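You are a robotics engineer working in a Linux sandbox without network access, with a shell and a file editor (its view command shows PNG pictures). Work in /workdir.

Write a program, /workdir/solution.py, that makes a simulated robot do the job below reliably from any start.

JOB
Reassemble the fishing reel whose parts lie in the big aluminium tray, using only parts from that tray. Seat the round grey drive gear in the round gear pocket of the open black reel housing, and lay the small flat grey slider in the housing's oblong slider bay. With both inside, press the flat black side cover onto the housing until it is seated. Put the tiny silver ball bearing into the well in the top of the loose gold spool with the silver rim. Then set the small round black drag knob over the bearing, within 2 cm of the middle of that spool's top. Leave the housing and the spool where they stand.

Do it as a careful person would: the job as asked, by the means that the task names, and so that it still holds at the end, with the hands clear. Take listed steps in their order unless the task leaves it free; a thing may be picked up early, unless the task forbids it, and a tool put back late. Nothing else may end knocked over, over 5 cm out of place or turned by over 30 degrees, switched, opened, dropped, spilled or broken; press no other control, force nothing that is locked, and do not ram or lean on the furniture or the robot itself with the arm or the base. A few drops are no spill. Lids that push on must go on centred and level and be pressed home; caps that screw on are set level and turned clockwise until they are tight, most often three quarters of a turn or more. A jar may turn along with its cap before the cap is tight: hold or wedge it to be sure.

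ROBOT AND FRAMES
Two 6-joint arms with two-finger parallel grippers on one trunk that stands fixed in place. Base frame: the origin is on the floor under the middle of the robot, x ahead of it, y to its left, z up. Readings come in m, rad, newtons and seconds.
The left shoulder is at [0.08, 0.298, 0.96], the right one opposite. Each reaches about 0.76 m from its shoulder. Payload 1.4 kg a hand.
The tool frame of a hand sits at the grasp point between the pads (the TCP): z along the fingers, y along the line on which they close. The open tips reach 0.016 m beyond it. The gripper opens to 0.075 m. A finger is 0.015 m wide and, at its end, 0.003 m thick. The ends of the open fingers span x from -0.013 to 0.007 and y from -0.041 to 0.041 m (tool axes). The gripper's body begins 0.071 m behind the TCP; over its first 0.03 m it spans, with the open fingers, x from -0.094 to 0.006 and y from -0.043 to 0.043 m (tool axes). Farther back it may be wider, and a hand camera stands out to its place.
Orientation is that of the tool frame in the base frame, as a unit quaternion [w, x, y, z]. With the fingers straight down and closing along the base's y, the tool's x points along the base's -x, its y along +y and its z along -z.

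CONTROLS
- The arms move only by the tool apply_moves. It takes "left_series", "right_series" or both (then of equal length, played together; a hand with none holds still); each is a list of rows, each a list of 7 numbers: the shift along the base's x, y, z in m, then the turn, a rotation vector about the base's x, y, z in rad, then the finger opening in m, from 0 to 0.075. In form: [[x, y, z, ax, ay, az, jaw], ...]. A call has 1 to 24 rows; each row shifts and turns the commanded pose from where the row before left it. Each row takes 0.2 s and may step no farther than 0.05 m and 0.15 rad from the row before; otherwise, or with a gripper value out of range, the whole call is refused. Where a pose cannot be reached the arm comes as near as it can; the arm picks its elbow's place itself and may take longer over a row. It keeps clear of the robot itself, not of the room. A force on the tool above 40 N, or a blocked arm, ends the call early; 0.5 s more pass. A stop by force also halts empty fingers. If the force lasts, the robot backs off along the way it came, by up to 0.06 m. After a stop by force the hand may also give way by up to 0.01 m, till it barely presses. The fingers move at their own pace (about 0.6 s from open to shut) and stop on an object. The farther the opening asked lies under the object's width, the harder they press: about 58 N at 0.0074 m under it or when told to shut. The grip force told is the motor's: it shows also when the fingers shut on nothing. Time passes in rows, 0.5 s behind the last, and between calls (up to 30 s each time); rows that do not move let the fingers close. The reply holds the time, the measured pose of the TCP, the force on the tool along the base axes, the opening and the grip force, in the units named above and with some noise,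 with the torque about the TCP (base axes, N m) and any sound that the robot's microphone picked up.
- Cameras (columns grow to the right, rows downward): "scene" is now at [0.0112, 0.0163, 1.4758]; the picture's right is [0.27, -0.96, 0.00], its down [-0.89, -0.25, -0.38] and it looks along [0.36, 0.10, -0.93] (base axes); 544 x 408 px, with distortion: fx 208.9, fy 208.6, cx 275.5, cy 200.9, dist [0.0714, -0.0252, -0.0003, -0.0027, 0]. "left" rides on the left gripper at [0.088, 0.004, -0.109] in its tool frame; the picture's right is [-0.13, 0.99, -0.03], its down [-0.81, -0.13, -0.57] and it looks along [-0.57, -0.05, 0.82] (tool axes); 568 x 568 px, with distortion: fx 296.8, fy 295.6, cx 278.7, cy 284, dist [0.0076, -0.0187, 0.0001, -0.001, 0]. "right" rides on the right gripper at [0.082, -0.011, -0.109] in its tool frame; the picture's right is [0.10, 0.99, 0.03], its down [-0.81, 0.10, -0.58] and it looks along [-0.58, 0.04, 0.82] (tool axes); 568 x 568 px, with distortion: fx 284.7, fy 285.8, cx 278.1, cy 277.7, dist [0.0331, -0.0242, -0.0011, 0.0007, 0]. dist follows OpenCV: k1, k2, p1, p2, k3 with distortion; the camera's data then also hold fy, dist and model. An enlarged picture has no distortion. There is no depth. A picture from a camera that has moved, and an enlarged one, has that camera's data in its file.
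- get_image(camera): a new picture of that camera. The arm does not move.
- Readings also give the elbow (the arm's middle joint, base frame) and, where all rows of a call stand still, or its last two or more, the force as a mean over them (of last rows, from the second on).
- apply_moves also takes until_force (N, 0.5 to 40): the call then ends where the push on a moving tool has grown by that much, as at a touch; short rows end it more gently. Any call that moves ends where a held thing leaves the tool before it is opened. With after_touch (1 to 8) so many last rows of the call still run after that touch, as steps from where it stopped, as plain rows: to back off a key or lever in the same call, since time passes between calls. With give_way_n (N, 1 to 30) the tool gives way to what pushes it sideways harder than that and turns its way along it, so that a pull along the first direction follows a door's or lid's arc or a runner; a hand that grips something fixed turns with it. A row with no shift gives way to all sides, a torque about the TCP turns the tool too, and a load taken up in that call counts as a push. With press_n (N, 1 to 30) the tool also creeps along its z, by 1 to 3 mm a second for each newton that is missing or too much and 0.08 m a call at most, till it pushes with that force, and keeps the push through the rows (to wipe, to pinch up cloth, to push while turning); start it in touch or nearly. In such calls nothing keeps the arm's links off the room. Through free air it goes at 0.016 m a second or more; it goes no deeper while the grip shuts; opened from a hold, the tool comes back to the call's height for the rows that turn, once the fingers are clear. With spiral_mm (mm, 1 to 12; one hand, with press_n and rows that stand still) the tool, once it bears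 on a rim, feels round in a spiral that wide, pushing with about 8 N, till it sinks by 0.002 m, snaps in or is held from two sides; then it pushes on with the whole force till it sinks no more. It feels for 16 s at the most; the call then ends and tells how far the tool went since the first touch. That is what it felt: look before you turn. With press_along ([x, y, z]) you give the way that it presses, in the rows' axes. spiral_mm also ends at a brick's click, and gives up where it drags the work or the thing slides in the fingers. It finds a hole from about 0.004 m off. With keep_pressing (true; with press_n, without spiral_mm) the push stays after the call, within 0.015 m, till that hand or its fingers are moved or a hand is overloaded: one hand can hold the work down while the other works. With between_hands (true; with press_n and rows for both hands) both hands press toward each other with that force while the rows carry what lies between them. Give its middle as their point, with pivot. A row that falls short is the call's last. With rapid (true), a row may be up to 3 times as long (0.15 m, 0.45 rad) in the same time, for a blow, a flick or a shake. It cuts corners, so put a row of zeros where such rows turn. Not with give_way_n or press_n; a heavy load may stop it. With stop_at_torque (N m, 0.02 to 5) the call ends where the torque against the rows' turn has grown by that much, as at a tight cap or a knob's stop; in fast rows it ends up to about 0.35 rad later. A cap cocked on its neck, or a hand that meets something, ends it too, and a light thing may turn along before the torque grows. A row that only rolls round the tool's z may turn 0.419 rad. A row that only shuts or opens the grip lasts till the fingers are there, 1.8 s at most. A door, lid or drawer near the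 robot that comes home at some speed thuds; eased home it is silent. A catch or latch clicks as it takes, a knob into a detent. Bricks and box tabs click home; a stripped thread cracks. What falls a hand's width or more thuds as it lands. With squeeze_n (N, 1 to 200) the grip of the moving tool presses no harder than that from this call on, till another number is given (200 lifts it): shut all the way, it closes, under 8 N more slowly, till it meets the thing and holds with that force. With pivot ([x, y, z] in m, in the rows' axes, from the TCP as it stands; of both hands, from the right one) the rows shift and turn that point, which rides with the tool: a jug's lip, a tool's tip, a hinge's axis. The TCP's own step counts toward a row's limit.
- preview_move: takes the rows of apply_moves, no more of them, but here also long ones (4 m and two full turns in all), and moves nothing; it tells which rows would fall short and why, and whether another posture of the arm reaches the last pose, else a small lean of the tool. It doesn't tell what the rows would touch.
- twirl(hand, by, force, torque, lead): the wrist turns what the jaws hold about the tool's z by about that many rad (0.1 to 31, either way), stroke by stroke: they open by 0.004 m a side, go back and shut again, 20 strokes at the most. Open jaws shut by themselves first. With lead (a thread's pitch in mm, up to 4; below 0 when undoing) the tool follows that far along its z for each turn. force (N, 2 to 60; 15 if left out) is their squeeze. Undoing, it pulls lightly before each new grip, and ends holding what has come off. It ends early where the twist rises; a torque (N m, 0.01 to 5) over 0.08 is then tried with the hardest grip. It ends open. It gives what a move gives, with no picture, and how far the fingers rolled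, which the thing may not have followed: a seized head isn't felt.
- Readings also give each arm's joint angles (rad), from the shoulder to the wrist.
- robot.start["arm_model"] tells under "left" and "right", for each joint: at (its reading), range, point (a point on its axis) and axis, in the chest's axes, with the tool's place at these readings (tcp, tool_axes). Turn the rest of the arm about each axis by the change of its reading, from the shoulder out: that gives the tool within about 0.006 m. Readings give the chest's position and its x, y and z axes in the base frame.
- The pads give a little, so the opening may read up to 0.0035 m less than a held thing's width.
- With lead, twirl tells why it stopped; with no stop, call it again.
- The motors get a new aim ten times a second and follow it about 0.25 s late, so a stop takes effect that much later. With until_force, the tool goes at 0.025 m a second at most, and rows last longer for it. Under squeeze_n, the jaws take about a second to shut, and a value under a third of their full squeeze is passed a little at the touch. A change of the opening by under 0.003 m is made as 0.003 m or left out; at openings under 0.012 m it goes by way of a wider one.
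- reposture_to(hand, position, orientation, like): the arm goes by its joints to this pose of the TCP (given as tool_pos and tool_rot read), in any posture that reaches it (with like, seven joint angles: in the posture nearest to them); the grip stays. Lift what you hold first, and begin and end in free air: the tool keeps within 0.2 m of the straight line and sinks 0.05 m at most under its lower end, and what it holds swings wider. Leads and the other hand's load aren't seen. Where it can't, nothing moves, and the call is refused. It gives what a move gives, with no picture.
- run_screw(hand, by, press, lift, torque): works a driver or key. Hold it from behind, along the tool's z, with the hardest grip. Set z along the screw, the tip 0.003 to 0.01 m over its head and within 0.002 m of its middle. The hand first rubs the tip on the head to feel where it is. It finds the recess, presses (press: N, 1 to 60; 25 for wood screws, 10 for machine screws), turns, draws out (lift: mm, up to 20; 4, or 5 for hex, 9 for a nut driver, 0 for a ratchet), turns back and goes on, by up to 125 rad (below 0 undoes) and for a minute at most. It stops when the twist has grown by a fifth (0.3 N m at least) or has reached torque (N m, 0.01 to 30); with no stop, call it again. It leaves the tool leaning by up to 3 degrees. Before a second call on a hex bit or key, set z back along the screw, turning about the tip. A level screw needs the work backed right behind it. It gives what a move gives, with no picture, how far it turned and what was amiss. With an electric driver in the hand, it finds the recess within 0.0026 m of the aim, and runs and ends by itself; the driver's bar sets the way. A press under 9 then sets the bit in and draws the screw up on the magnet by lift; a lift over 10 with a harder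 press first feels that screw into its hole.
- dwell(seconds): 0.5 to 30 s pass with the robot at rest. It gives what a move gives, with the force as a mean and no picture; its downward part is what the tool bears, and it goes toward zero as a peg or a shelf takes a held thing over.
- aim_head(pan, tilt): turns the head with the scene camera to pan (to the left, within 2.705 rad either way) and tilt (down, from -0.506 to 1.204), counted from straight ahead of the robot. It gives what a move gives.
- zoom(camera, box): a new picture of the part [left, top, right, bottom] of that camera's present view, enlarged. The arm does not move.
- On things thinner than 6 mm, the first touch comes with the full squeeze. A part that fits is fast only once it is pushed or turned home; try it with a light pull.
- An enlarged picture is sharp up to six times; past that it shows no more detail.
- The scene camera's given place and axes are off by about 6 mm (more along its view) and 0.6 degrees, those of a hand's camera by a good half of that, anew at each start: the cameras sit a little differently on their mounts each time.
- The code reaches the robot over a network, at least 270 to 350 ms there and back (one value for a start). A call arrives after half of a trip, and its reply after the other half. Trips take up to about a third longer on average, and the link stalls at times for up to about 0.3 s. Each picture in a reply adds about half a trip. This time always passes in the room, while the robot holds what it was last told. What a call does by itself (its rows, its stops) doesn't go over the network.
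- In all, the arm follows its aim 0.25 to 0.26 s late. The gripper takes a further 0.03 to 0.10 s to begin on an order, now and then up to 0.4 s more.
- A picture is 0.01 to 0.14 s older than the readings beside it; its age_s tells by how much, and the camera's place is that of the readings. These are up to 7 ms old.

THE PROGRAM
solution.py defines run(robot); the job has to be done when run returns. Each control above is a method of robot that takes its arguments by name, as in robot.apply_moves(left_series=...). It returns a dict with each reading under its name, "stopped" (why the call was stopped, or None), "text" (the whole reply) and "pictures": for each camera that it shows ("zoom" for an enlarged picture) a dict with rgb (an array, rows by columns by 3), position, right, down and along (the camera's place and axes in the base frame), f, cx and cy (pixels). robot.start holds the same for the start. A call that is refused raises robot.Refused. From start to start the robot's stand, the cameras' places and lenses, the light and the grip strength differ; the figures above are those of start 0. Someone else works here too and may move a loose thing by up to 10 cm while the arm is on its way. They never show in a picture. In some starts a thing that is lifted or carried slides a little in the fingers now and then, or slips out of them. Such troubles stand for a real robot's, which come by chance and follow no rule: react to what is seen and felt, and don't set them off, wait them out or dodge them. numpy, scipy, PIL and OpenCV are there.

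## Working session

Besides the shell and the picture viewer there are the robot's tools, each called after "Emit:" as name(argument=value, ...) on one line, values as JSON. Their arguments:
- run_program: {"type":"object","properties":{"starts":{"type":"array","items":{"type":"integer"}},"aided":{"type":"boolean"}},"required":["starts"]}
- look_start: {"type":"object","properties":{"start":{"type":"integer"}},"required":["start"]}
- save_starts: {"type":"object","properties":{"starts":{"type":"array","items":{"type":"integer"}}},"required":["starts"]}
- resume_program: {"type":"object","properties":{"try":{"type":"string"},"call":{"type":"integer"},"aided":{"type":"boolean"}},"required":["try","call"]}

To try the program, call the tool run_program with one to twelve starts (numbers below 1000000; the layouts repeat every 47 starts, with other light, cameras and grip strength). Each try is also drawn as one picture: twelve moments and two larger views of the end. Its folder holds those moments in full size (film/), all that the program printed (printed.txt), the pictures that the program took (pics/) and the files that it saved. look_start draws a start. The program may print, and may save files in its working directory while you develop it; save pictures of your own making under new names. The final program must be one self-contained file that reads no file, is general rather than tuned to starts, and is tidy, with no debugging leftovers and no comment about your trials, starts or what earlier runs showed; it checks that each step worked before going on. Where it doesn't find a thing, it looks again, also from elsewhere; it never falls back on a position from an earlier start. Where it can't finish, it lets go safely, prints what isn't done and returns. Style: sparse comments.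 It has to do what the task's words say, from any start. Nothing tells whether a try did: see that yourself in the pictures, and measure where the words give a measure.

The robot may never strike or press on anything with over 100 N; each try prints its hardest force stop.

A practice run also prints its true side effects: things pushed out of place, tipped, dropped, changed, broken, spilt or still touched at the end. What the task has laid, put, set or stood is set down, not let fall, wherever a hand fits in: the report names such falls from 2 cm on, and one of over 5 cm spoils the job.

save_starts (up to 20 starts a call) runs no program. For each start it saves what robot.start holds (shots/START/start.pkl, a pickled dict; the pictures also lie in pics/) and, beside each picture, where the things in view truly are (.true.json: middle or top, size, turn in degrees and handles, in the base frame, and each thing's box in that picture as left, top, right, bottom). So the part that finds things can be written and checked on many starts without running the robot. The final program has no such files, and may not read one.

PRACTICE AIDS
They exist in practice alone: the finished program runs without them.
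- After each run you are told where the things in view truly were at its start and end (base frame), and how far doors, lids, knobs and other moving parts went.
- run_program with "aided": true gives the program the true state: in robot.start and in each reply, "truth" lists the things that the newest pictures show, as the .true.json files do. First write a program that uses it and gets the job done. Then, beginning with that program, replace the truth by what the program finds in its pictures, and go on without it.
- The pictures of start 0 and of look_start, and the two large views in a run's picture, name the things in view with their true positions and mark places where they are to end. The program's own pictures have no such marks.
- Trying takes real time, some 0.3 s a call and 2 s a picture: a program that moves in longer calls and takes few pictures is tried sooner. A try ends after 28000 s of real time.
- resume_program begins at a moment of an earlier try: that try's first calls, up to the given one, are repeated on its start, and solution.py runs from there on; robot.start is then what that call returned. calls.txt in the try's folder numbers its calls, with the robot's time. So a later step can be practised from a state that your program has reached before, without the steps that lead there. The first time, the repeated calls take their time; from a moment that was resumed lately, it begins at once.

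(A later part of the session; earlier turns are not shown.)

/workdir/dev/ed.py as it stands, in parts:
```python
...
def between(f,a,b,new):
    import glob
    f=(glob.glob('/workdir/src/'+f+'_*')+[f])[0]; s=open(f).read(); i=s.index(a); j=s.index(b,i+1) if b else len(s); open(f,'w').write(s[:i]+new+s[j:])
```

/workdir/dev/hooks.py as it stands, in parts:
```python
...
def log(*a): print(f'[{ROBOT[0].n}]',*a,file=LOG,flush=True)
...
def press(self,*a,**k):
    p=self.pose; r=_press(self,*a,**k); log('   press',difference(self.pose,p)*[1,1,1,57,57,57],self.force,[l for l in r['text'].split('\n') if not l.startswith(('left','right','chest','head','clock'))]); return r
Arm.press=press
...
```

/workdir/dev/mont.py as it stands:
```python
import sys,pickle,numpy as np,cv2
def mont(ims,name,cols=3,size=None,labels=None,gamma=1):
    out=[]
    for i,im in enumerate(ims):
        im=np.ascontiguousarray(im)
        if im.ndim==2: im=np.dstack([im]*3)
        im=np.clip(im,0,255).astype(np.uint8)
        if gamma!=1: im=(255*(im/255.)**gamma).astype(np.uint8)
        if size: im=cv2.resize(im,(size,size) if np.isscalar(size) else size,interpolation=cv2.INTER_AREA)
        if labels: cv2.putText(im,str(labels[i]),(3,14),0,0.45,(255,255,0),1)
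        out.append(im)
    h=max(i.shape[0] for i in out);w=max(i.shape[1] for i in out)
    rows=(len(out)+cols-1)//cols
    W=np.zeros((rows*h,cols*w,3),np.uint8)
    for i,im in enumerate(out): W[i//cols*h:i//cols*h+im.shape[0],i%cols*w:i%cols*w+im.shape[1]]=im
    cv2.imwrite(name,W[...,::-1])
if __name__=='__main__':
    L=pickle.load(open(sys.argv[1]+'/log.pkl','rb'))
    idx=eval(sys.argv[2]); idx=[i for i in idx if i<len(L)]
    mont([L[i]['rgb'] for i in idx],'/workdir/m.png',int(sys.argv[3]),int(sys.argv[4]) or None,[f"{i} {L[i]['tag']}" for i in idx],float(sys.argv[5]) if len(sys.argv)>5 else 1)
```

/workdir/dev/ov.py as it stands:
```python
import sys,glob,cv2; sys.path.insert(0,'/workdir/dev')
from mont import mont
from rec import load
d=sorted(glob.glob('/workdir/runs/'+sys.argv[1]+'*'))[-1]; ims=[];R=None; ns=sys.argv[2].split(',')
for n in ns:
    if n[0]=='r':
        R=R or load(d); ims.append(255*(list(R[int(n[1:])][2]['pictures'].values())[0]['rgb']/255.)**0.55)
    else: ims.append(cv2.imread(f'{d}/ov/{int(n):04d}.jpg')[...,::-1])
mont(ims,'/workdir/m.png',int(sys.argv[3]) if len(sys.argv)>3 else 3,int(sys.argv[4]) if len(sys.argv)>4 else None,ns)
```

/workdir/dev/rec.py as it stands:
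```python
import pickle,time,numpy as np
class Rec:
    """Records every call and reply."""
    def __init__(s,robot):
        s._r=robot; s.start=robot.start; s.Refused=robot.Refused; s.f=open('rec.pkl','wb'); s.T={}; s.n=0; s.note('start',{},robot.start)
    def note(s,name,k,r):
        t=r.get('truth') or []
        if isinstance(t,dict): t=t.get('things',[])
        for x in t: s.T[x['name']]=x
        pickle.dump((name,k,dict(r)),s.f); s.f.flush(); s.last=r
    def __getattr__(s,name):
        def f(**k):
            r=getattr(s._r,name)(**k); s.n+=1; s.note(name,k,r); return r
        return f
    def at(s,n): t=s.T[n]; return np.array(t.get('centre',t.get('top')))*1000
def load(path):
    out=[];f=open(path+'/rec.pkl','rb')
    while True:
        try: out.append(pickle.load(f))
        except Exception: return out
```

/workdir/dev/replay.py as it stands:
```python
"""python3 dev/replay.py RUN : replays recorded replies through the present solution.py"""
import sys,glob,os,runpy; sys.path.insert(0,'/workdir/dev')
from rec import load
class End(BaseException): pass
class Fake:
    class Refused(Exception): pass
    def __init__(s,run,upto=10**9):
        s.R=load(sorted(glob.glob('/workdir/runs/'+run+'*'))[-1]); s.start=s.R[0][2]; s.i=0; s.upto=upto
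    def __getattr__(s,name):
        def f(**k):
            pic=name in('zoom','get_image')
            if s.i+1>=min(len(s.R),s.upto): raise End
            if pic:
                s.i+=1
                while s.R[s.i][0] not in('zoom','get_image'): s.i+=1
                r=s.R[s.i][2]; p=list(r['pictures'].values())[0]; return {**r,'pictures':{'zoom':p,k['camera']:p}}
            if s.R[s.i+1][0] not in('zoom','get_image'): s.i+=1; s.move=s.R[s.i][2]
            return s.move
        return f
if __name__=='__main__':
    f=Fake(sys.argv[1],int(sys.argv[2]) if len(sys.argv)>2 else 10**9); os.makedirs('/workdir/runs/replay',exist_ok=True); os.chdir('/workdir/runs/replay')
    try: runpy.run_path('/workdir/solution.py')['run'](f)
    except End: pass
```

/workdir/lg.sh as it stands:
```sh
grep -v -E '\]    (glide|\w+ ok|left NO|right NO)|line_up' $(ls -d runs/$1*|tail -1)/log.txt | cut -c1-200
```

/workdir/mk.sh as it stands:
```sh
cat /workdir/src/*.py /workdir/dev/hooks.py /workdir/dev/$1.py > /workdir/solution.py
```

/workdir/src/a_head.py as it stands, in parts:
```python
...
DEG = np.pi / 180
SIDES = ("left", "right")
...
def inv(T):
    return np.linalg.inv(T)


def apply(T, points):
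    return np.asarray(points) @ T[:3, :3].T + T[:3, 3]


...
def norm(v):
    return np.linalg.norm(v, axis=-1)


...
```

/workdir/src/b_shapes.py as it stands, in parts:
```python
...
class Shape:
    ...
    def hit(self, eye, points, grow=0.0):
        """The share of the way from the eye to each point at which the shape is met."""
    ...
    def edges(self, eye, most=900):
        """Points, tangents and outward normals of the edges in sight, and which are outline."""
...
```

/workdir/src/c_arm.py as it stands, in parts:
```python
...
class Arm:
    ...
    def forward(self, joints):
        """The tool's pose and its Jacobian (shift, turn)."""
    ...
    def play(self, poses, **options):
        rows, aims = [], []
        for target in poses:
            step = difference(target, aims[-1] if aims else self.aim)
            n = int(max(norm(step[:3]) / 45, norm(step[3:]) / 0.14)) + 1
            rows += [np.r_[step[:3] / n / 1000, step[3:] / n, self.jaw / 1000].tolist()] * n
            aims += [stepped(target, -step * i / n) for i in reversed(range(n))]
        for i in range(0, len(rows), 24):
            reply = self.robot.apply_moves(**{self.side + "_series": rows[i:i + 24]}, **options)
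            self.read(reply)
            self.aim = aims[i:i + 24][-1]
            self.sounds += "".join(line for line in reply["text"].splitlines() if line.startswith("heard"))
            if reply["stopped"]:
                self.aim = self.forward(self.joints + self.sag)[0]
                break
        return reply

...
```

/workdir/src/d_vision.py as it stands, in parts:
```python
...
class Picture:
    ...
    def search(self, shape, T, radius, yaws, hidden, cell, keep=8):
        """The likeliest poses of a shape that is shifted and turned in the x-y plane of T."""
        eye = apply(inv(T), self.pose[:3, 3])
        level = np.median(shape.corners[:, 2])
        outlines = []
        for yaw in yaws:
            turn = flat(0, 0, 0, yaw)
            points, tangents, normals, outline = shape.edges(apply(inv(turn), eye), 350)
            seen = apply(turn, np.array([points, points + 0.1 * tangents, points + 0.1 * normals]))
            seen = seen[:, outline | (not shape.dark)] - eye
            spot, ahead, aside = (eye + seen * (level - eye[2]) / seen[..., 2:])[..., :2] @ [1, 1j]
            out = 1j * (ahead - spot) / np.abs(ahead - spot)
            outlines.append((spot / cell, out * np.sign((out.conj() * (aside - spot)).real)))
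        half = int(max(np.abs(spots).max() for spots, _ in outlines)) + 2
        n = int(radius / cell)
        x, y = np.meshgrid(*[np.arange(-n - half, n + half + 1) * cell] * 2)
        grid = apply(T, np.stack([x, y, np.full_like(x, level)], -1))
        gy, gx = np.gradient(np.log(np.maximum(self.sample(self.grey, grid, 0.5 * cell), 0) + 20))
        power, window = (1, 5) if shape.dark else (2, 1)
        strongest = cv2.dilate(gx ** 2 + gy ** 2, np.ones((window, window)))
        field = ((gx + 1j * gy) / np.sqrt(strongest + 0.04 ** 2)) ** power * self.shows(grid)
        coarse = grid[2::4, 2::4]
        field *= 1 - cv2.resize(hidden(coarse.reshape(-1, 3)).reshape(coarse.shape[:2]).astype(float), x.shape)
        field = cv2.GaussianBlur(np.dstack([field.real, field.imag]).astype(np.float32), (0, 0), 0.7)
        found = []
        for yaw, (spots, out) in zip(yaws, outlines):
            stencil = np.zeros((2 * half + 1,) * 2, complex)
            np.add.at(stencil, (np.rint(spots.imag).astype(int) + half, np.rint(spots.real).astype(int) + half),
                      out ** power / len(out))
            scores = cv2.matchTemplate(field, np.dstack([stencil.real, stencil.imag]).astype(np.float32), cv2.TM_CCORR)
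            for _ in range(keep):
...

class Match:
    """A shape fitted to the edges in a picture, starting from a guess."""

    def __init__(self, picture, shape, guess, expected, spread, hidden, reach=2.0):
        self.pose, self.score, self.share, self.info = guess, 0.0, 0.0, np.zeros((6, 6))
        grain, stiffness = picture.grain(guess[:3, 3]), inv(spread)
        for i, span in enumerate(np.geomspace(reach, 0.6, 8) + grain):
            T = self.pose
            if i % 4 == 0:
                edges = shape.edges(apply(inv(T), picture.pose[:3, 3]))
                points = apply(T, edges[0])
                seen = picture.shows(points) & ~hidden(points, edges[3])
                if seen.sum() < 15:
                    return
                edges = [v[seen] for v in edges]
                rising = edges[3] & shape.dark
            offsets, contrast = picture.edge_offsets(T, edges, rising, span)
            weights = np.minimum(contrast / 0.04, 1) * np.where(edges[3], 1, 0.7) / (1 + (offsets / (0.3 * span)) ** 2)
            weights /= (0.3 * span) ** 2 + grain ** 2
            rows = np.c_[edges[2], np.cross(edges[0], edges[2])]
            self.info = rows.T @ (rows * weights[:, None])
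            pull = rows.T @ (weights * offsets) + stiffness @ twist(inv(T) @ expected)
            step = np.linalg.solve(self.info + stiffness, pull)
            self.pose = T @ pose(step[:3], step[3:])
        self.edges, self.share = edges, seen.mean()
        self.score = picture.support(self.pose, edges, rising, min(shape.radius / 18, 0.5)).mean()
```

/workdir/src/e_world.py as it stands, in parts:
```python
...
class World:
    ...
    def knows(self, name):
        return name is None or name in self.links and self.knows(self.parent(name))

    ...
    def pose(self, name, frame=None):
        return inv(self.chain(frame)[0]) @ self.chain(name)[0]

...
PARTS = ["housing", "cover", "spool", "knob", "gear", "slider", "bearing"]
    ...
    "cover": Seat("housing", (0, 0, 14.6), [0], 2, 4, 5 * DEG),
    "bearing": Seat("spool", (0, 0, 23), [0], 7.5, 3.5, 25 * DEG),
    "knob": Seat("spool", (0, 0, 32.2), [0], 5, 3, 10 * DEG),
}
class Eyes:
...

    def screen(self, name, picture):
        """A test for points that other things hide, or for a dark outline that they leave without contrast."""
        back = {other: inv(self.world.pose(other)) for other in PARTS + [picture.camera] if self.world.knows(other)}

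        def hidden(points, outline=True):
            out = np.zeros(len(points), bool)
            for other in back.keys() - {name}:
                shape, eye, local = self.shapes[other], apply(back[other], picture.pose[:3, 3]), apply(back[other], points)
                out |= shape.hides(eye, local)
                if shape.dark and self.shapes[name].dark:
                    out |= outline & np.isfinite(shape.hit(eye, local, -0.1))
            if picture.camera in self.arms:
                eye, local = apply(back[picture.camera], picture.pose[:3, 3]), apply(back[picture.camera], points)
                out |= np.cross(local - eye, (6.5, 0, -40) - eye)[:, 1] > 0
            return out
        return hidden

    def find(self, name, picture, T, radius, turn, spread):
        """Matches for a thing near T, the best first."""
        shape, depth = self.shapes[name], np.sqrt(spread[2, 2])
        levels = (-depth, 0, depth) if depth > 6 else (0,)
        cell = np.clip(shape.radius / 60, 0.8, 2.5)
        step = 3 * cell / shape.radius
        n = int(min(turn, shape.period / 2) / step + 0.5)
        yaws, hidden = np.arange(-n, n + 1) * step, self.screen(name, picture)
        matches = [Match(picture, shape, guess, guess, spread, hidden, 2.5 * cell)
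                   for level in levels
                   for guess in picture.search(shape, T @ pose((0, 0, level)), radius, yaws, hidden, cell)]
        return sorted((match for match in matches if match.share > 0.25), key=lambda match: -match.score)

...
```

Emit:
run_program(starts=[5,1], aided=true)

```text
start 5: the program ran to its end; ended at 429 s after 202 calls; force stops 0; side effects: none; picture: runs/026_start5/film.png
truly, at the start (base frame, m): main drive gear middle [0.489, -0.043, 0.779], turned 63.0 degrees; gear pocket top [0.466, 0.116, 0.773], turned -115.0 degrees; oscillation slider middle [0.479, 0.07, 0.775], turned -92.0 degrees; slider bay top [0.474, 0.132, 0.778], turned -115.0 degrees; open reel housing middle [0.443, 0.11, 0.779], turned -115.0 degrees; large ball bearing middle [0.298, 0.042, 0.772], turned 64.0 degrees; gold spool well top [0.305, 0.169, 0.794], turned -88.0 degrees; loose drag knob middle [0.363, 0.091, 0.775], turned -85.0 degrees; gold spool middle [0.305, 0.169, 0.787], turned -89.0 degrees; green handled pliers handle middle [0.328, -0.331, 0.773], turned to 0.0 degrees (shut 0.0, open 32.0); green handled pliers middle [0.334, -0.318, 0.773], turned -165.0 degrees; folded used tissue middle [0.387, 0.166, 0.773], its own corners [[0.38, 0.198, 0.771], [0.377, 0.198, 0.771], [0.377, 0.197, 0.772], [0.38, 0.198, 0.772]], 29% lying open; fresh tissue middle [0.461, -0.463, 0.807], its own corners [[0.513, -0.41, 0.808], [0.391, -0.437, 0.81], [0.408, -0.514, 0.796], [0.53, -0.487, 0.798]], 100% lying open; yellow lined reel crank middle [0.464, 0.259, 0.782], turned to 0.0 degrees (shut 0.0, open 360.0); striped tissue pack middle [0.458, -0.432, 0.786]; reel side cover middle [0.313, 0.094,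 0.775], turned -89.0 degrees
truly, at the end (base frame, m): main drive gear middle [0.467, 0.113, 0.781], turned 105.0 degrees; gear pocket top [0.467, 0.113, 0.773], turned -111.0 degrees; oscillation slider middle [0.475, 0.131, 0.782], turned -110.0 degrees; slider bay top [0.474, 0.129, 0.778], turned -111.0 degrees; open reel housing middle [0.444, 0.106, 0.779], turned -111.0 degrees; large ball bearing middle [0.306, 0.167, 0.796], turned 84.0 degrees; gold spool well top [0.307, 0.168, 0.794], turned -89.0 degrees; loose drag knob middle [0.309, 0.167, 0.807], turned -80.0 degrees; gold spool middle [0.307, 0.168, 0.787], turned -89.0 degrees; green handled pliers handle middle [0.328, -0.331, 0.773], turned to 0.0 degrees (shut 0.0, open 32.0); green handled pliers middle [0.334, -0.318, 0.773], turned -165.0 degrees; small blue pliers handle middle [0.372, -0.275, 0.772], turned to 0.0 degrees (shut 0.0, open 32.0); small blue pliers middle [0.382, -0.267, 0.772], turned 169.0 degrees; bottle cap middle [0.552, -0.25, 0.975], turned -89.0 degrees; claw hammer middle [0.423, -0.343, 0.779], turned -156.0 degrees; stubby screwdriver middle [0.344, -0.179, 0.78], turned -170.0 degrees
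truly, parts that move: green handled pliers handle turns from 0 (shut) to 32 (open) degrees: 0 at the start, 0 to 0 on the way, 0 at the end; yellow lined reel crank turns from 0 (shut) to 360 (open) degrees: 0 at the start, 0 to 0 on the way, 0 at the end; small blue pliers handle turns from 0 (shut) to 32 (open) degrees: 0 at the start, 0 to 0 on the way, 0 at the end; blue banded reel crank turns from 0 (shut) to 360 (open) degrees: 0 at the start, 0 to 0 on the way, 0 at the end; multitool handle turns from 42 (shut) to 0 (open) degrees: 0 at the start, 0 to 0 on the way, 0 at the end
The reel is assembled.

start 1: the program ran to its end; ended at 654 s after 295 calls; force stops 1, the hardest at 40 N; side effects: none; picture: runs/026_start1/film.png
truly, at the start (base frame, m): main drive gear middle [0.585, -0.085, 0.762], turned -57.0 degrees; gear pocket top [0.56, 0.073, 0.756], turned -114.0 degrees; oscillation slider middle [0.574, 0.027, 0.758], turned -100.0 degrees; slider bay top [0.569, 0.089, 0.761], turned -114.0 degrees; open reel housing middle [0.538, 0.068, 0.762], turned -114.0 degrees; large ball bearing middle [0.394, -0.003, 0.756], turned -84.0 degrees; gold spool well top [0.399, 0.126, 0.777], turned -88.0 degrees; loose drag knob middle [0.458, 0.055, 0.759], turned 129.0 degrees; gold spool middle [0.399, 0.126, 0.77], turned -88.0 degrees; green handled pliers handle middle [0.42, -0.363, 0.756], turned to 0.0 degrees (shut 0.0, open 32.0); green handled pliers middle [0.429, -0.352, 0.756], turned -179.0 degrees; small blue pliers handle middle [0.455, -0.314, 0.755], turned to 0.0 degrees (shut 0.0, open 32.0); reel side cover middle [0.408, 0.05, 0.758], turned -88.0 degrees; small blue pliers middle [0.465, -0.305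, 0.755], turned 171.0 degrees; stubby screwdriver middle [0.428, -0.249, 0.763], turned -174.0 degrees; folded used tissue middle [0.481, 0.123, 0.756], its own corners [[0.474, 0.155, 0.754], [0.471, 0.154, 0.754], [0.471, 0.154, 0.755], [0.474, 0.155, 0.755]], 29% lying open
truly, at the end (base frame, m): main drive gear middle [0.559, 0.07, 0.765], turned -26.0 degrees; gear pocket top [0.559, 0.07, 0.756], turned -111.0 degrees; slider bay top [0.566, 0.086, 0.761], turned -111.0 degrees; open reel housing middle [0.536, 0.062, 0.762], turned -111.0 degrees; large ball bearing middle [0.397, 0.124, 0.779], turned -68.0 degrees; gold spool well top [0.399, 0.126, 0.777], turned -88.0 degrees; loose drag knob middle [0.401, 0.126, 0.791], turned 132.0 degrees; gold spool middle [0.399, 0.126, 0.77], turned -88.0 degrees; green handled pliers middle [0.429, -0.352, 0.756], turned -179.0 degrees; green handled pliers handle middle [0.42, -0.363, 0.756], turned to 0.0 degrees (shut 0.0, open 32.0); stubby screwdriver middle [0.428, -0.249, 0.763], turned -174.0 degrees; small blue pliers handle middle [0.455, -0.314, 0.755], turned to 0.0 degrees (shut 0.0, open 32.0); small blue pliers middle [0.465, -0.305, 0.755], turned 171.0 degrees; sandpaper strip middle [0.377, -0.151, 0.754], turned -62.0 degrees; sandpaper strip middle [0.379, -0.144, 0.754], turned -56.0 degrees; sandpaper strip middle [0.388, -0.147, 0.754], turned -117.0 degrees
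truly, parts that move: green handled pliers handle turns from 0 (shut) to 32 (open) degrees: 0 at the start, 0 to 0 on the way, 0 at the end; small blue pliers handle turns from 0 (shut) to 32 (open) degrees: 0 at the start, 0 to 0 on the way, 0 at the end; blue banded reel crank turns from 0 (shut) to 360 (open) degrees: 0 at the start, 0 to 0 on the way, 0 at the end; multitool handle turns from 42 (shut) to 0 (open) degrees: 0 at the start, 0 to 0 on the way, 0 at the end
Setback: the knob is not where it was expected.
Setback: the knob is not where it was expected.
Setback: the knob is not where it was expected.
The reel is assembled.
```

```bash
cd /workdir; sh lg.sh 026_start1 | grep -E 'plan |PRINT|!!|press|END|R (True|False)' | cut -c1-150 | awk '!s[substr($0,index($0," "),28)]++' ; sh lg.sh 026_start1 | awk '/plan knob/{f=1} f' | cut -c1-150 | head -60
```

```text
[8] plan gear t=22
[8]   plan 6.6 right housing [0. 0.] [32.   7.5 37.3]
[41] R True housing gear at [0.2 0.1 3.3] mid [ 0.1  0.1 11.7] yaw 143.2 tilt 0.7 | true mid [ 1.3 -0.5 11.6] yaw 91 tilt 0 base [561.   74.  753.4] -
[41] plan slider t=153
[41]   plan 5.8 left housing [-18.5   1.5] [ 32.   -9.6 -23.1]
[78] R True housing gear at [ 0.2 -0.1  3.2] mid [ 0.1 -0.1 11.6] yaw 143.0 tilt 0.6 | true mid [ 0.4 -0.9 11.6] yaw 86 tilt 0 base [561.   73.  753.4
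[78] R True housing slider at [-21.    1.1   7.9] mid [-21.4   1.6  12. ] yaw 6.2 tilt 2.3 | true mid [-21.    1.6  11.6] yaw 9 tilt 0 base [561.   73
[78] plan cover t=272
[78]   plan 2.7 left housing [0. 0.] [ 24.    2.1 -20.7]
[117] R True housing cover at [-0.2  0.2 16.4] mid [-11.    3.1  22. ] yaw -0.2 tilt 0.1 | true mid [-11.4   2.2  20.6] yaw 0 tilt 0 base [562.   72. 
[117] press_cover t=442
[126]    press [-0.5 -0.7 -0.7  0.2  0.2 -0.1] [-4.5  4.2 10.2] []
[127] !! stopped in row 3 (left hand): the force on the tool passed its limit at 40 N (the readings are from after the stop); the commanded pose is no
[127]    press [ 1.9  0.6 -3.6 -0.1 -0.2  0.1] [ 3.7 -0.7  0.4] ['heard: snap', 'stops so far: 1, the hardest at 40 N', 'stopped in row 3 (left hand):
[128] !! None ['stops so far: 1, the hardest at 40 N'] gap 3.3
[133] plan bearing t=511
[133]   plan 0.0 left spool [0. 0.] [  8.  -41.7 -26.8]
[166] R True spool bearing at [-1.   0.5 21.5] mid [-0.7  0.3 23.5] yaw 14.4 tilt 9.5 | true mid [-1.   0.  25.1] yaw 20 tilt 0 base [399.  126.  753.
[166] plan knob t=690
[189] PRINT Setback: the knob is not where it was expected.
[199] R False floor knob at [ 59.8 -72.9   0.1] mid [ 59.9 -72.9   5.2] yaw -52.1 tilt 0.6 | true mid [ 60.  -72.    5.1] yaw -144 tilt 0 base [399.  
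[199] plan knob t=830
[230] R False floor knob at [ 62.9 -71.8   0. ] mid [ 63.1 -71.7   5. ] yaw -50.6 tilt 2.2 | true mid [ 62.  -73.    5.1] yaw -143 tilt 0 base [399.  
[230] plan knob t=953
[263] R True housing cover at [ 0.   0.1 14.8] mid [-10.8   2.9  20.4] yaw 0.4 tilt 0.2 | true mid [-10.6   2.4  19.6] yaw 1 tilt 0 base [559.   70.  
[263] plan knob t=1109
[295] R True spool knob at [ 1.6  0.5 31.3] mid [ 1.2  0.8 36.3] yaw -46.2 tilt 5.7 | true mid [ 2.   0.  37.1] yaw -140 tilt 0 base [399.  126.  753.
[295] PRINT The reel is assembled.
[295] END t=1287
[166] plan knob t=690
[166]   plan 0.0 left spool [0. 0.] [  8.  -31.2 -26.8]
[166] pick knob t=692
[166] bring left t=692
[167] !! None ['stops so far: 1, the hardest at 40 N'] gap 59.9
[168] !! None ['stops so far: 1, the hardest at 40 N'] gap 59.9
[169] !! None ['stops so far: 1, the hardest at 40 N'] gap 32.9
[170] S spot in tool [10.3 -0.6 70.1] tips 56.6 gap 32.9
[171] !! None ['stops so far: 1, the hardest at 40 N'] gap 32.9
[172] S spot in tool [ 5.1 -0.2 39.4] tips 25.4 gap 32.9
[173] !! None ['stops so far: 1, the hardest at 40 N'] gap 32.9
[174] !! None ['stops so far: 1, the hardest at 40 N'] gap 32.9
[175] S spot in tool [ 3.3  0.7 24.9] tips 10.8 gap 32.9
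[176] !! None ['stops so far: 1, the hardest at 40 N'] gap 32.9
[177] S spot in tool [ 3.7  0.1 14.6] tips 0.7 gap 32.9
[178] !! None ['stops so far: 1, the hardest at 40 N'] gap 24.4
[179] S spot in tool [ 3.7 -0.  14.5] tips 0.5 gap 24.4
[180] !! None ['stops so far: 1, the hardest at 40 N'] gap 24.8
[181] S spot in tool [ 3.8  0.  14.4] tips 0.4 gap 24.8
[181] place knob t=766
[182] !! None ['stops so far: 1, the hardest at 40 N'] gap 24.8
[183] !! None ['stops so far: 1, the hardest at 40 N'] gap 24.8
[184] S knob at [ 1.6 -1.9 44.7] mid [ 1.5 -1.9 49.8] yaw -48.1 tilt 0.6 | true mid [ 2.  -2.  49.1] yaw -140 tilt 1 base [399.  126.  753.9] -88.0
[185] !! None ['stops so far: 1, the hardest at 40 N'] gap 24.8
[186] !! None ['stops so far: 1, the hardest at 40 N'] gap 24.8
[187] S knob at [-0.3  0.6 37.5] mid [-0.3  0.6 42.6] yaw -47.7 tilt 0.1 | true mid [ 0.   0.  41.1] yaw -139 tilt 1 base [399.  126.  753.9] -88.0
[188] !! None ['stops so far: 1, the hardest at 40 N'] gap 24.8
[189]    knob NO sc 0.15 sh 0.84 d [-0.5 -0.1  0.5  0.1 -0.1  0. ]
[189]    knob NO sc 0.39 sh 0.76 d [ 0.2 -0.1  3.2  0.2  1.5 21.4]
[189] S knob at [ 0.2 -0.  33.1] mid [ 0.2 -0.  38.2] yaw -47.7 tilt 0.0 | true mid [ 0.  -1.  37.1] yaw -139 tilt 1 base [399.  126.  753.9] -88.0
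[189] PRINT Setback: the knob is not where it was expected.
[189] let_go t=789
[190] !! None ['stops so far: 1, the hardest at 40 N'] gap 24.8
[191] !! None ['stops so far: 1, the hardest at 40 N'] gap 24.8
[192] !! None ['stops so far: 1, the hardest at 40 N'] gap 24.8
[193] !! None ['stops so far: 1, the hardest at 40 N'] gap 24.8
[194] !! None ['stops so far: 1, the hardest at 40 N'] gap 30.7
[195] !! None ['stops so far: 1, the hardest at 40 N'] gap 30.7
[196] !! None ['stops so far: 1, the hardest at 40 N'] gap 30.7
[197] !! None ['stops so far: 1, the hardest at 40 N'] gap 30.7
[198] !! None ['stops so far: 1, the hardest at 40 N'] gap 30.7
[198] advance t=827
[199] R True housing gear at [ 0.2 -0.1  3.2] mid [ 0.1 -0.1 11.6] yaw 142.9 tilt 0.6 | true mid [ 0.   0.  11.6] yaw 85 tilt 0 base [559.   70.  753.
[199] R True housing slider at [-21.    1.1   7.9] mid [-21.4   1.6  12. ] yaw 6.1 tilt 2.3 | true mid [-20.6   0.7  11.6] yaw 8 tilt 0 base [559.   7
[199] R True housing cover at [-0.1  0.2 15. ] mid [-10.9   3.   20.5] yaw 0.3 tilt 0.2 | true mid [-10.6   2.4  19.6] yaw 1 tilt 0 base [559.   70.  
[199] R True spool bearing at [-1.   0.5 21.5] mid [-0.8  0.3 23.4] yaw 14.3 tilt 9.5 | true mid [-1.   0.  25.1] yaw 20 tilt 0 base [399.  126.  753.
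[199] R False floor knob at [ 59.8 -72.9   0.1] mid [ 59.9 -72.9   5.2] yaw -52.1 tilt 0.6 | true mid [ 60.  -72.    5.1] yaw -144 tilt 0 base [399.  
[199] plan knob t=830
[199]   plan 0.0 left spool [0. 0.] [  8.  -31.3 -26.8]
[199] pick knob t=833
[199] bring left t=833
[200] !! None ['stops so far: 1, the hardest at 40 N'] gap 59.6
[201] !! None ['stops so far: 1, the hardest at 40 N'] gap 59.6
[202] !! None ['stops so far: 1, the hardest at 40 N'] gap 32.9
[203] S spot in tool [ 9.8  0.9 67.3] tips 53.7 gap 32.9
[204] !! None ['stops so far: 1, the hardest at 40 N'] gap 32.9
[205] S spot in tool [ 5.5 -1.6 39.8] tips 25.9 gap 32.9
[206] !! None ['stops so far: 1, the hardest at 40 N'] gap 32.9
[207] S spot in tool [ 3.4  0.  26.4] tips 12.3 gap 32.9
[208] !! None ['stops so far: 1, the hardest at 40 N'] gap 32.9
```

View /workdir/runs/026_start1/film.png

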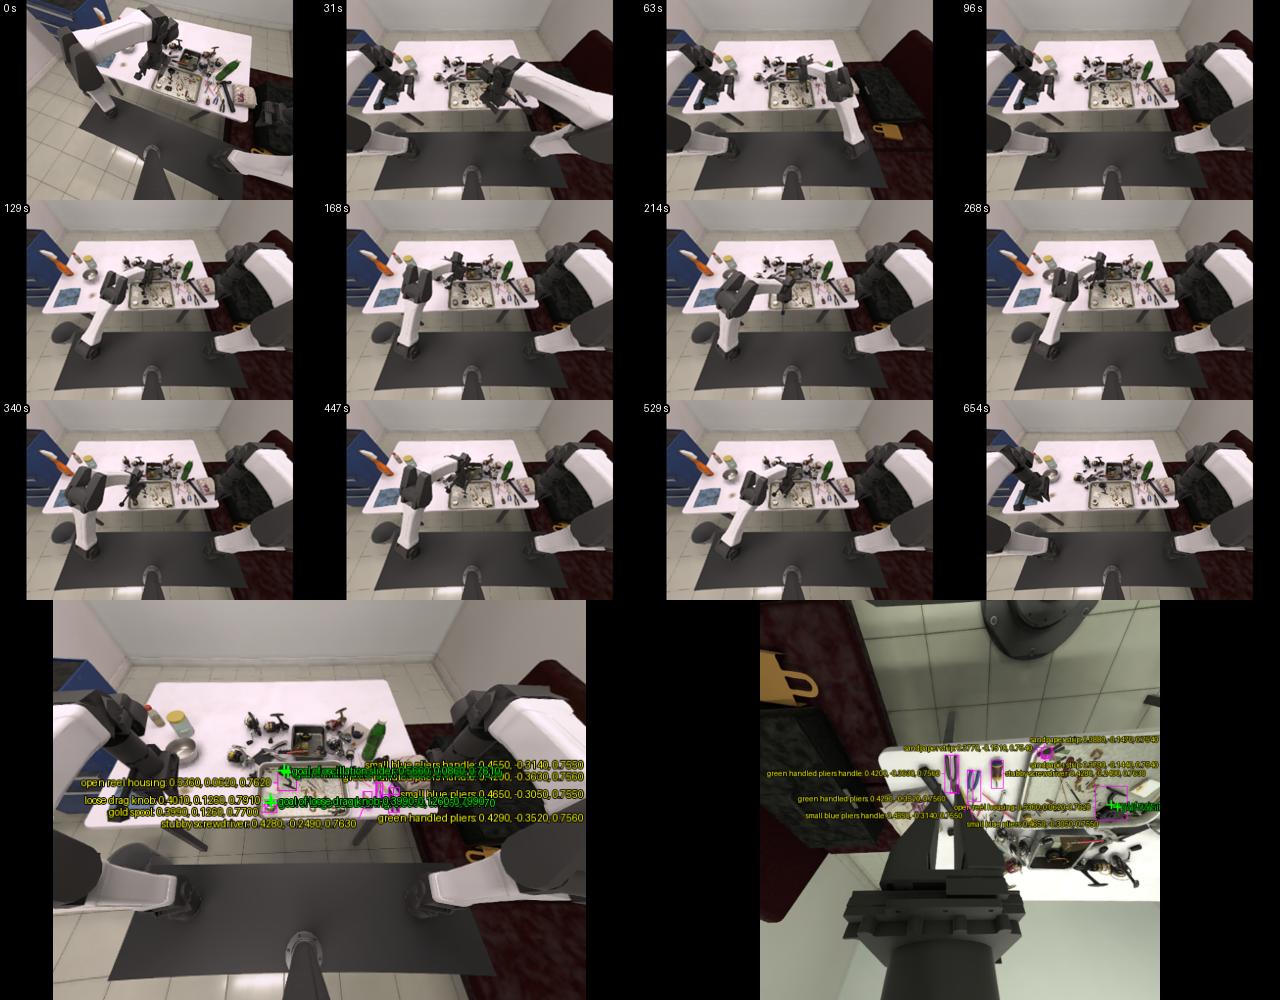

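```bash
cd /workdir && sed -i "s/if not l.startswith(('left','right','chest','head','clock'))/if not l.startswith(('left','right','chest','head','clock','stop'))/" dev/hooks.py; sed -i "s/|line_up'/|line_up|None ..stops so'/" lg.sh; grep '^\[127\] !!' runs/026_start1/log.txt | cut -c1-420; sh lg.sh 026_start1 | grep -E 'NO|MOVED|PRINT' | cut -c1-100;  sh lg.sh 026_start5 | grep -E 'NO|MOVED|PRINT|press|!!|END' | cut -c1-100; grep -E '^\[(166|16[0-5])\] +bearing' runs/026_start1/log.txt;  python3 dev/ov.py 026_start1 r184,r187,r189,189,124,129 3 480
```

```text
[127] !! stopped in row 3 (left hand): the force on the tool passed its limit at 40 N (the readings are from after the stop); the commanded pose is now the measured one ['heard: snap', 'stops so far: 1, the hardest at 40 N', 'stopped in row 3 (left hand): the force on the tool passed its limit at 40 N (the readings are from after the stop); the commanded pose is now the measured one'] gap 3.3
[47]    housing NO sc 0.12 sh 0.25 d [ 1.6 -0.1 -0.1  0.1 -0.3  0.1]
[71]    slider MOVED sc 0.48 sh 0.69 d [-0.   1.   0.2 -4.1  0.4 -0.2]
[129]    housing MOVED sc 0.87 sh 0.77 d [ 3.1 -2.2  1.  -0.1  0.1 -0.8]
[189]    knob NO sc 0.15 sh 0.84 d [-0.5 -0.1  0.5  0.1 -0.1  0. ]
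[189]    knob NO sc 0.39 sh 0.76 d [ 0.2 -0.1  3.2  0.2  1.5 21.4]
[189] PRINT Setback: the knob is not where it was expected.
[218]    knob NO sc 0.19 sh 0.81 d [-0.2 -0.1  0.2  0.1  0.1  0.1]
[218]    knob NO sc 0.49 sh 0.99 d [-11.6  -3.1   2.2   1.8  -4.    3.6]
[218] PRINT Setback: the knob is not where it was expected.
[254]    knob NO sc 0.22 sh 0.83 d [-0.3 -0.1  0.4  0.   0.   0.2]
[254]    knob NO sc 0.48 sh 0.99 d [-14.3  -3.5   6.3   0.7   4.    0.7]
[254] PRINT Setback: the knob is not where it was expected.
[282]    knob MOVED sc 0.52 sh 0.74 d [ 0.5 -0.5  1.7 -6.3  7.5 10.4]
[288]    housing NO sc 0.50 sh 0.32 d [-0.5  0.4  0.4  0.1  0.   0.1]
[295] PRINT The reel is assembled.
[75]    housing MOVED sc 0.88 sh 1.00 d [0.5 2.6 0.4 0.1 0.2 0.2]
[118] press_cover t=437
[128] !! None ['heard: snap'] gap 3.6
[128]    press [-0.1  0.  -1.6  0.   0.1 -0.1] [-3.5  1.9  9.5] ['heard: snap']
[188]    knob MOVED sc 0.53 sh 0.74 d [-1.7 -1.5  7.2 -9.6 11.8 27. ]
[191]    housing NO sc 0.49 sh 0.32 d [ 0.7 -0.2 -0.   0.2  0.  -0.2]
[195]    housing NO sc 0.47 sh 0.32 d [ 0.5 -0.6 -0.5  0.1  0.1 -0. ]
[202] PRINT The reel is assembled.
[202] END t=856
[162]    bearing ok sc 0.76 sh 0.86 d [-0.1  0.3 -1.5  7.7  6.2  0. ]
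[166]    bearing ok sc 0.72 sh 0.94 d [ 0.1 -0.4 -0.8  0.4 -0.2  0.2]
```

View /workdir/m.png

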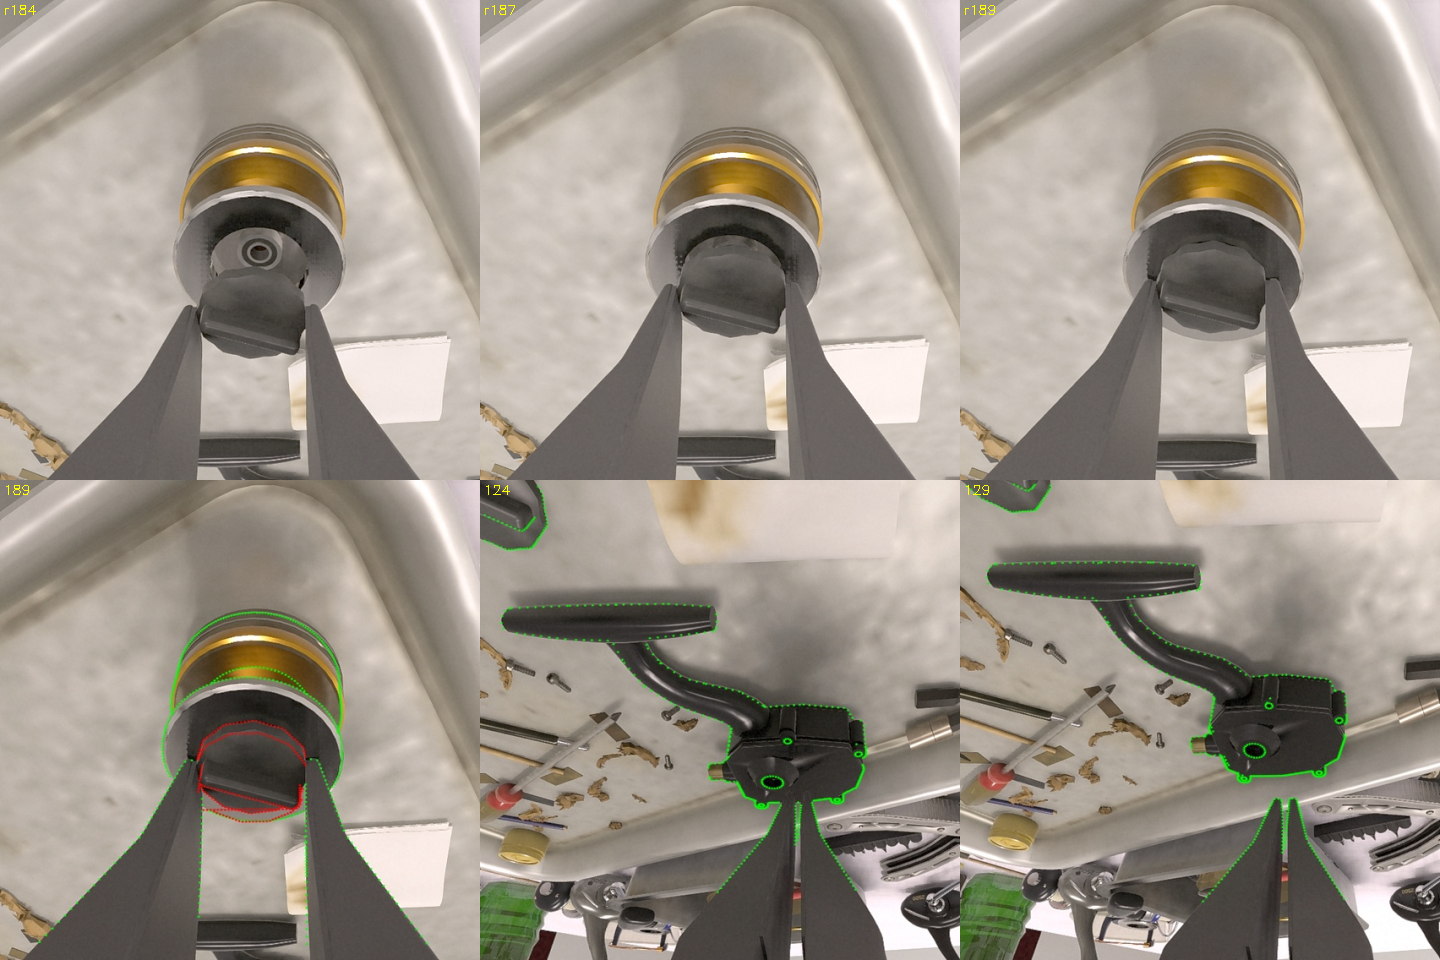

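```bash
cd /workdir && python3 - <<'E'
from dev.ed import *
sub('c','self.aim = self.forward(self.joints + self.sag)[0]','self.aim = self.pose')
between('e','    def screen(self','    def find(self','''    def screen(self, name, picture):
        others = {other: (self.shapes[other], inv(self.world.pose(other)))
                  for other in PARTS + [picture.camera] if other != name and self.world.knows(other)}
        return Screen(picture.pose[:3, 3], self.shapes[name].dark, others)

''')
sub('d','class Match:','''class Screen:
    """What the other things in a picture do to the view of one."""

    def __init__(self, eye, dark, others):
        self.eye, self.dark, self.others = eye, dark, others

    def hides(self, points, outline=True):
        """Points that are covered, or that belong to a dark outline on a dark ground."""
        out = np.zeros(len(points), bool)
        for name, (shape, back) in self.others.items():
            eye, local = apply(back, self.eye), apply(back, points)
            out |= shape.hides(eye, local)
            if shape.dark and self.dark:
                out |= outline & np.isfinite(shape.hit(eye, local, -0.1))
            if name in SIDES:
                out |= np.cross(local - eye, (6.5, 0, -40) - eye)[:, 1] > 0
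        return out

    def lighter(self, points):
        """Points with a lighter ground behind them; the spool is a mirror and may be anything."""
        if "spool" not in self.others or not self.dark:
            return self.dark
        shape, back = self.others["spool"]
        return np.isinf(shape.hit(apply(back, self.eye), apply(back, points)))


class Match:''')
sub('d','spread, hidden, reach=2.0','spread, screen, reach=2.0')
sub('d','~hidden(points, edges[3])','~screen.hides(points, edges[3])')
sub('d','rising = edges[3] & shape.dark','rising = edges[3] & screen.lighter(points[seen])')
sub('d','yaws, hidden, cell','yaws, screen, cell')
sub('d','cv2.resize(hidden(','cv2.resize(screen.hides(')
sub('e','hidden','screen')
sub('e','[0], 7.5, 3.5, 25 * DEG','[0], 8, 5.5, 35 * DEG')
sub('e','[0], 5, 3, 10 * DEG','[0], 7, 4, 20 * DEG')
E
grep -n "screen" src/e_world.py; sh mk.sh t_all; python3 dev/replay.py 026_start1 191; grep -E '^\[18[4-9]\] .*knob' runs/replay/log.txt | cut -c1-120
```

```text
191:    def screen(self, name, picture):
203:        yaws, screen = np.arange(-n, n + 1) * step, self.screen(name, picture)
204:        matches = [Match(picture, shape, guess, guess, spread, screen, 2.5 * cell)
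206:                   for guess in picture.search(shape, T @ pose((0, 0, level)), radius, yaws, screen, cell)]
219:        sigma, screen = np.sqrt(np.diag(spread)), self.screen(name, picture)
224:        return max((Match(picture, shape, guess, T, spread, screen) for guess in guesses), key=lambda match: match.score)
Setback: the gear is not where it was expected.
Setback: the left camera does not see its fingers.
Setback: the left camera does not see its fingers.
Setback: the left camera does not see the parts.
Setback: the tray was not found.
Setback: the left camera does not see the parts.Traceback (most recent call last):
  File "/workdir/dev/replay.py", line 22, in <module>
    try: runpy.run_path('/workdir/solution.py')['run'](f)
         ~~~~~~~~~~~~~~~~~~~~~~~~~~~~~~~~~~~~~~~~~~~~~^^^
  File "/workdir/solution.py", line 1432, in run
    ROBOT[0]=Rec(robot); _run(ROBOT[0]); log('END',f't={time.time()-T0:.0f}')
                         ~~~~^^^^^^^^^^
  File "/workdir/solution.py", line 1336, in run
    if not job.advance():
           ~~~~~~~~~~~^^
  File "/workdir/solution.py", line 1373, in g
    log(n,*[x for x in a if isinstance(x,(str,int,float))],f't={time.time()-T0:.0f}'); r=f(self,*a,**k)
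                                                                                         ~^^^^^^^^^^^^^
  File "/workdir/solution.py", line 1304, in advance
    self.hunt(wanted)
    ~~~~~~~~~^^^^^^^^
  File "/workdir/solution.py", line 1140, in hunt
    self.eyes.scan(side, name)
    ~~~~~~~~~~~~~~^^^^^^^^^^^^
  File "/workdir/solution.py", line 919, in scan
    if self.seek(name, picture):
       ~~~~~~~~~^^^^^^^^^^^^^^^
  File "/workdir/solution.py", line 891, in seek
    for match in self.find(name, picture, world.pose(parent) @ T, radius, np.pi, np.diag(sigma ** 2 + doubt))]
                 ~~~~~~~~~^^^^^^^^^^^^^^^^^^^^^^^^^^^^^^^^^^^^^^^^^^^^^^^^^^^^^^^^^^^^^^^^^^^^^^^^^^^^^^^^^^^
  File "/workdir/solution.py", line 797, in find
    for guess in picture.search(shape, T @ pose((0, 0, level)), radius, yaws, screen, cell)]
                 ~~~~~~~~~~~~~~^^^^^^^^^^^^^^^^^^^^^^^^^^^^^^^^^^^^^^^^^^^^^^^^^^^^^^^^^^^^
  File "/workdir/solution.py", line 504, in search
    x, y = np.meshgrid(*[np.arange(-n - half, n + half + 1) * cell] * 2)
           ~~~~~~~~~~~^^^^^^^^^^^^^^^^^^^^^^^^^^^^^^^^^^^^^^^^^^^^^^^^^^
    output = tuple(x.copy() for x in output)
    output = tuple(x.copy() for x in output)
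                   ~~~~~~^^
numpy._core._exceptions._ArrayMemoryError: Unable to allocate 179. GiB for an array with shape (155185, 155185) and data type float64
```

```bash
cd /workdir && python3 - <<'E'
from dev.ed import *
sub('d','''        level = np.median(shape.corners[:, 2])
''','''        level = np.median(shape.corners[:, 2])
        if eye[2] < 0.25 * norm(eye) + shape.height:
            return []
''')
E
grep -n -m1 -B14 PRINT runs/replay/log.txt | cut -c1-130; n=$(grep -m1 PRINT runs/replay/log.txt | cut -d' ' -f1 | tr -d '[]'); grep -B8 -A6 -m1 "^\[$n\]" runs/026_start1/log.txt | cut -c1-130
```

```text
51-[36]    glide [ 1.6  3.3 12.2] err [ -1.6  -3.3 -12.2] F [ 1.  -0.2  4. ] gap 6.7
52-[37]    right ok sc 0.58 sh 0.47 d [0.2 0.  0.1 0.1 0.  0. ]
53-[37]    gear ok sc 0.69 sh 0.75 d [-0.2 -0.9  0.3  0.2  0.3 -0.3]
54-[37] S spot in tool [ 0.5  0.1 14.7] tips 6.3 gap 6.7
55-[38]    glide [ 2.3  0.3 12.4] err [-5.8 -0.7  4.7] F [ 2.8  1.2 -1.9] gap 6.7
56-[39]    glide [ 5.9  0.5 -4.7] err [-5.9 -0.5  4.7] F [ 2.8  1.2 -1.9] gap 6.7
57-[40]    glide [ 5.9  0.5 -4.7] err [-5.9 -0.5  4.7] F [ 2.8  1.2 -1.9] gap 6.7
58-[41]    glide [ 5.9  0.5 -4.7] err [-5.9 -0.5  4.7] F [ 2.8  1.2 -1.9] gap 6.7
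59-[42]    glide [ 5.9  0.5 -4.7] err [-5.9 -0.5  4.7] F [ 2.8  1.2 -1.9] gap 6.7
60-[43]    glide [ 5.9  0.5 -4.7] err [-5.9 -0.5  4.7] F [ 2.8  1.2 -1.9] gap 6.7
61-[44]    right ok sc 0.44 sh 0.50 d [ 0.1  0.   0.1  0.1 -0.   0.1]
62-[44]    gear NO sc -0.08 sh 1.00 d [-0.2  0.3  0.3  0.1  0.3 -0.1]
63-[44]    gear NO sc 0.20 sh 1.00 d [-18.1 -10.6   0.2   0.8   1.3   2.3]
64-[44] S spot in tool [ 6.8  0.9 30.9] tips 23.5 gap 6.7
65:[44] PRINT Setback: the gear is not where it was expected.
[41]    gear ok sc 0.84 sh 0.62 d [ 1.3  0.1 -0.4 -0.  -0.1 -0.4]
[41]    slider ok sc 0.63 sh 1.00 d [-0.1  0.1  0.1  0.1  0.1  0.1]
[41]    bearing ok sc 0.61 sh 1.00 d [ 0.  -0.2 -0.1 -0.  -0.   2. ]
[41] R True housing gear at [0.2 0.1 3.3] mid [ 0.1  0.1 11.7] yaw 143.2 tilt 0.7 | true mid [ 1.3 -0.5 11.6] yaw 91 tilt 0 base [
[41] plan slider t=153
[41]   plan 5.8 left housing [-18.5   1.5] [ 32.   -9.6 -23.1]
[41] pick slider t=157
[41] bring left t=157
[44]    left ok sc 0.73 sh 0.34 d [-2.  -2.2  2.6 -0.   0.1 -0.5]
[45]    housing ok sc 0.81 sh 0.88 d [-4.3 -9.9 -9.9 -2.6 -1.1  2.8]
[45]    cover ok sc 0.83 sh 1.00 d [-1.3 -0.3  2.4 -0.9  0.2 -0.4]
[45]    knob ok sc 0.89 sh 1.00 d [-0.1 -0.  -0.1  0.  -0.1  0. ]
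[46]    glide [111.7 -29.2 -51.4] err [ 0.9 -0.8  0.6] F [-5.9  3.1 -0.1] gap 25.9
[47]    left NO sc 0.27 sh 0.30 d [ 0.   0.1 -0.3  0.2  0.1 -0.2]
[47]    housing NO sc 0.12 sh 0.25 d [ 1.6 -0.1 -0.1  0.1 -0.3  0.1]
```

```bash
cd /workdir && sh mk.sh t_all && cat > sm.sh <<'E'
for d in runs/$1*; do echo "== $d"; grep -E '  plan |PRINT|!! [^N]|heard|END' $d/log.txt | grep -v '\] !! None' | sed -E 's/\[ *[-0-9.]+ +[-0-9.]+ *\] //; s/ +/ /g; s/\(the readings.*one//' | cut -c1-150 | tr '\n' ';'; echo; done
E
```

```text
(no output)
```

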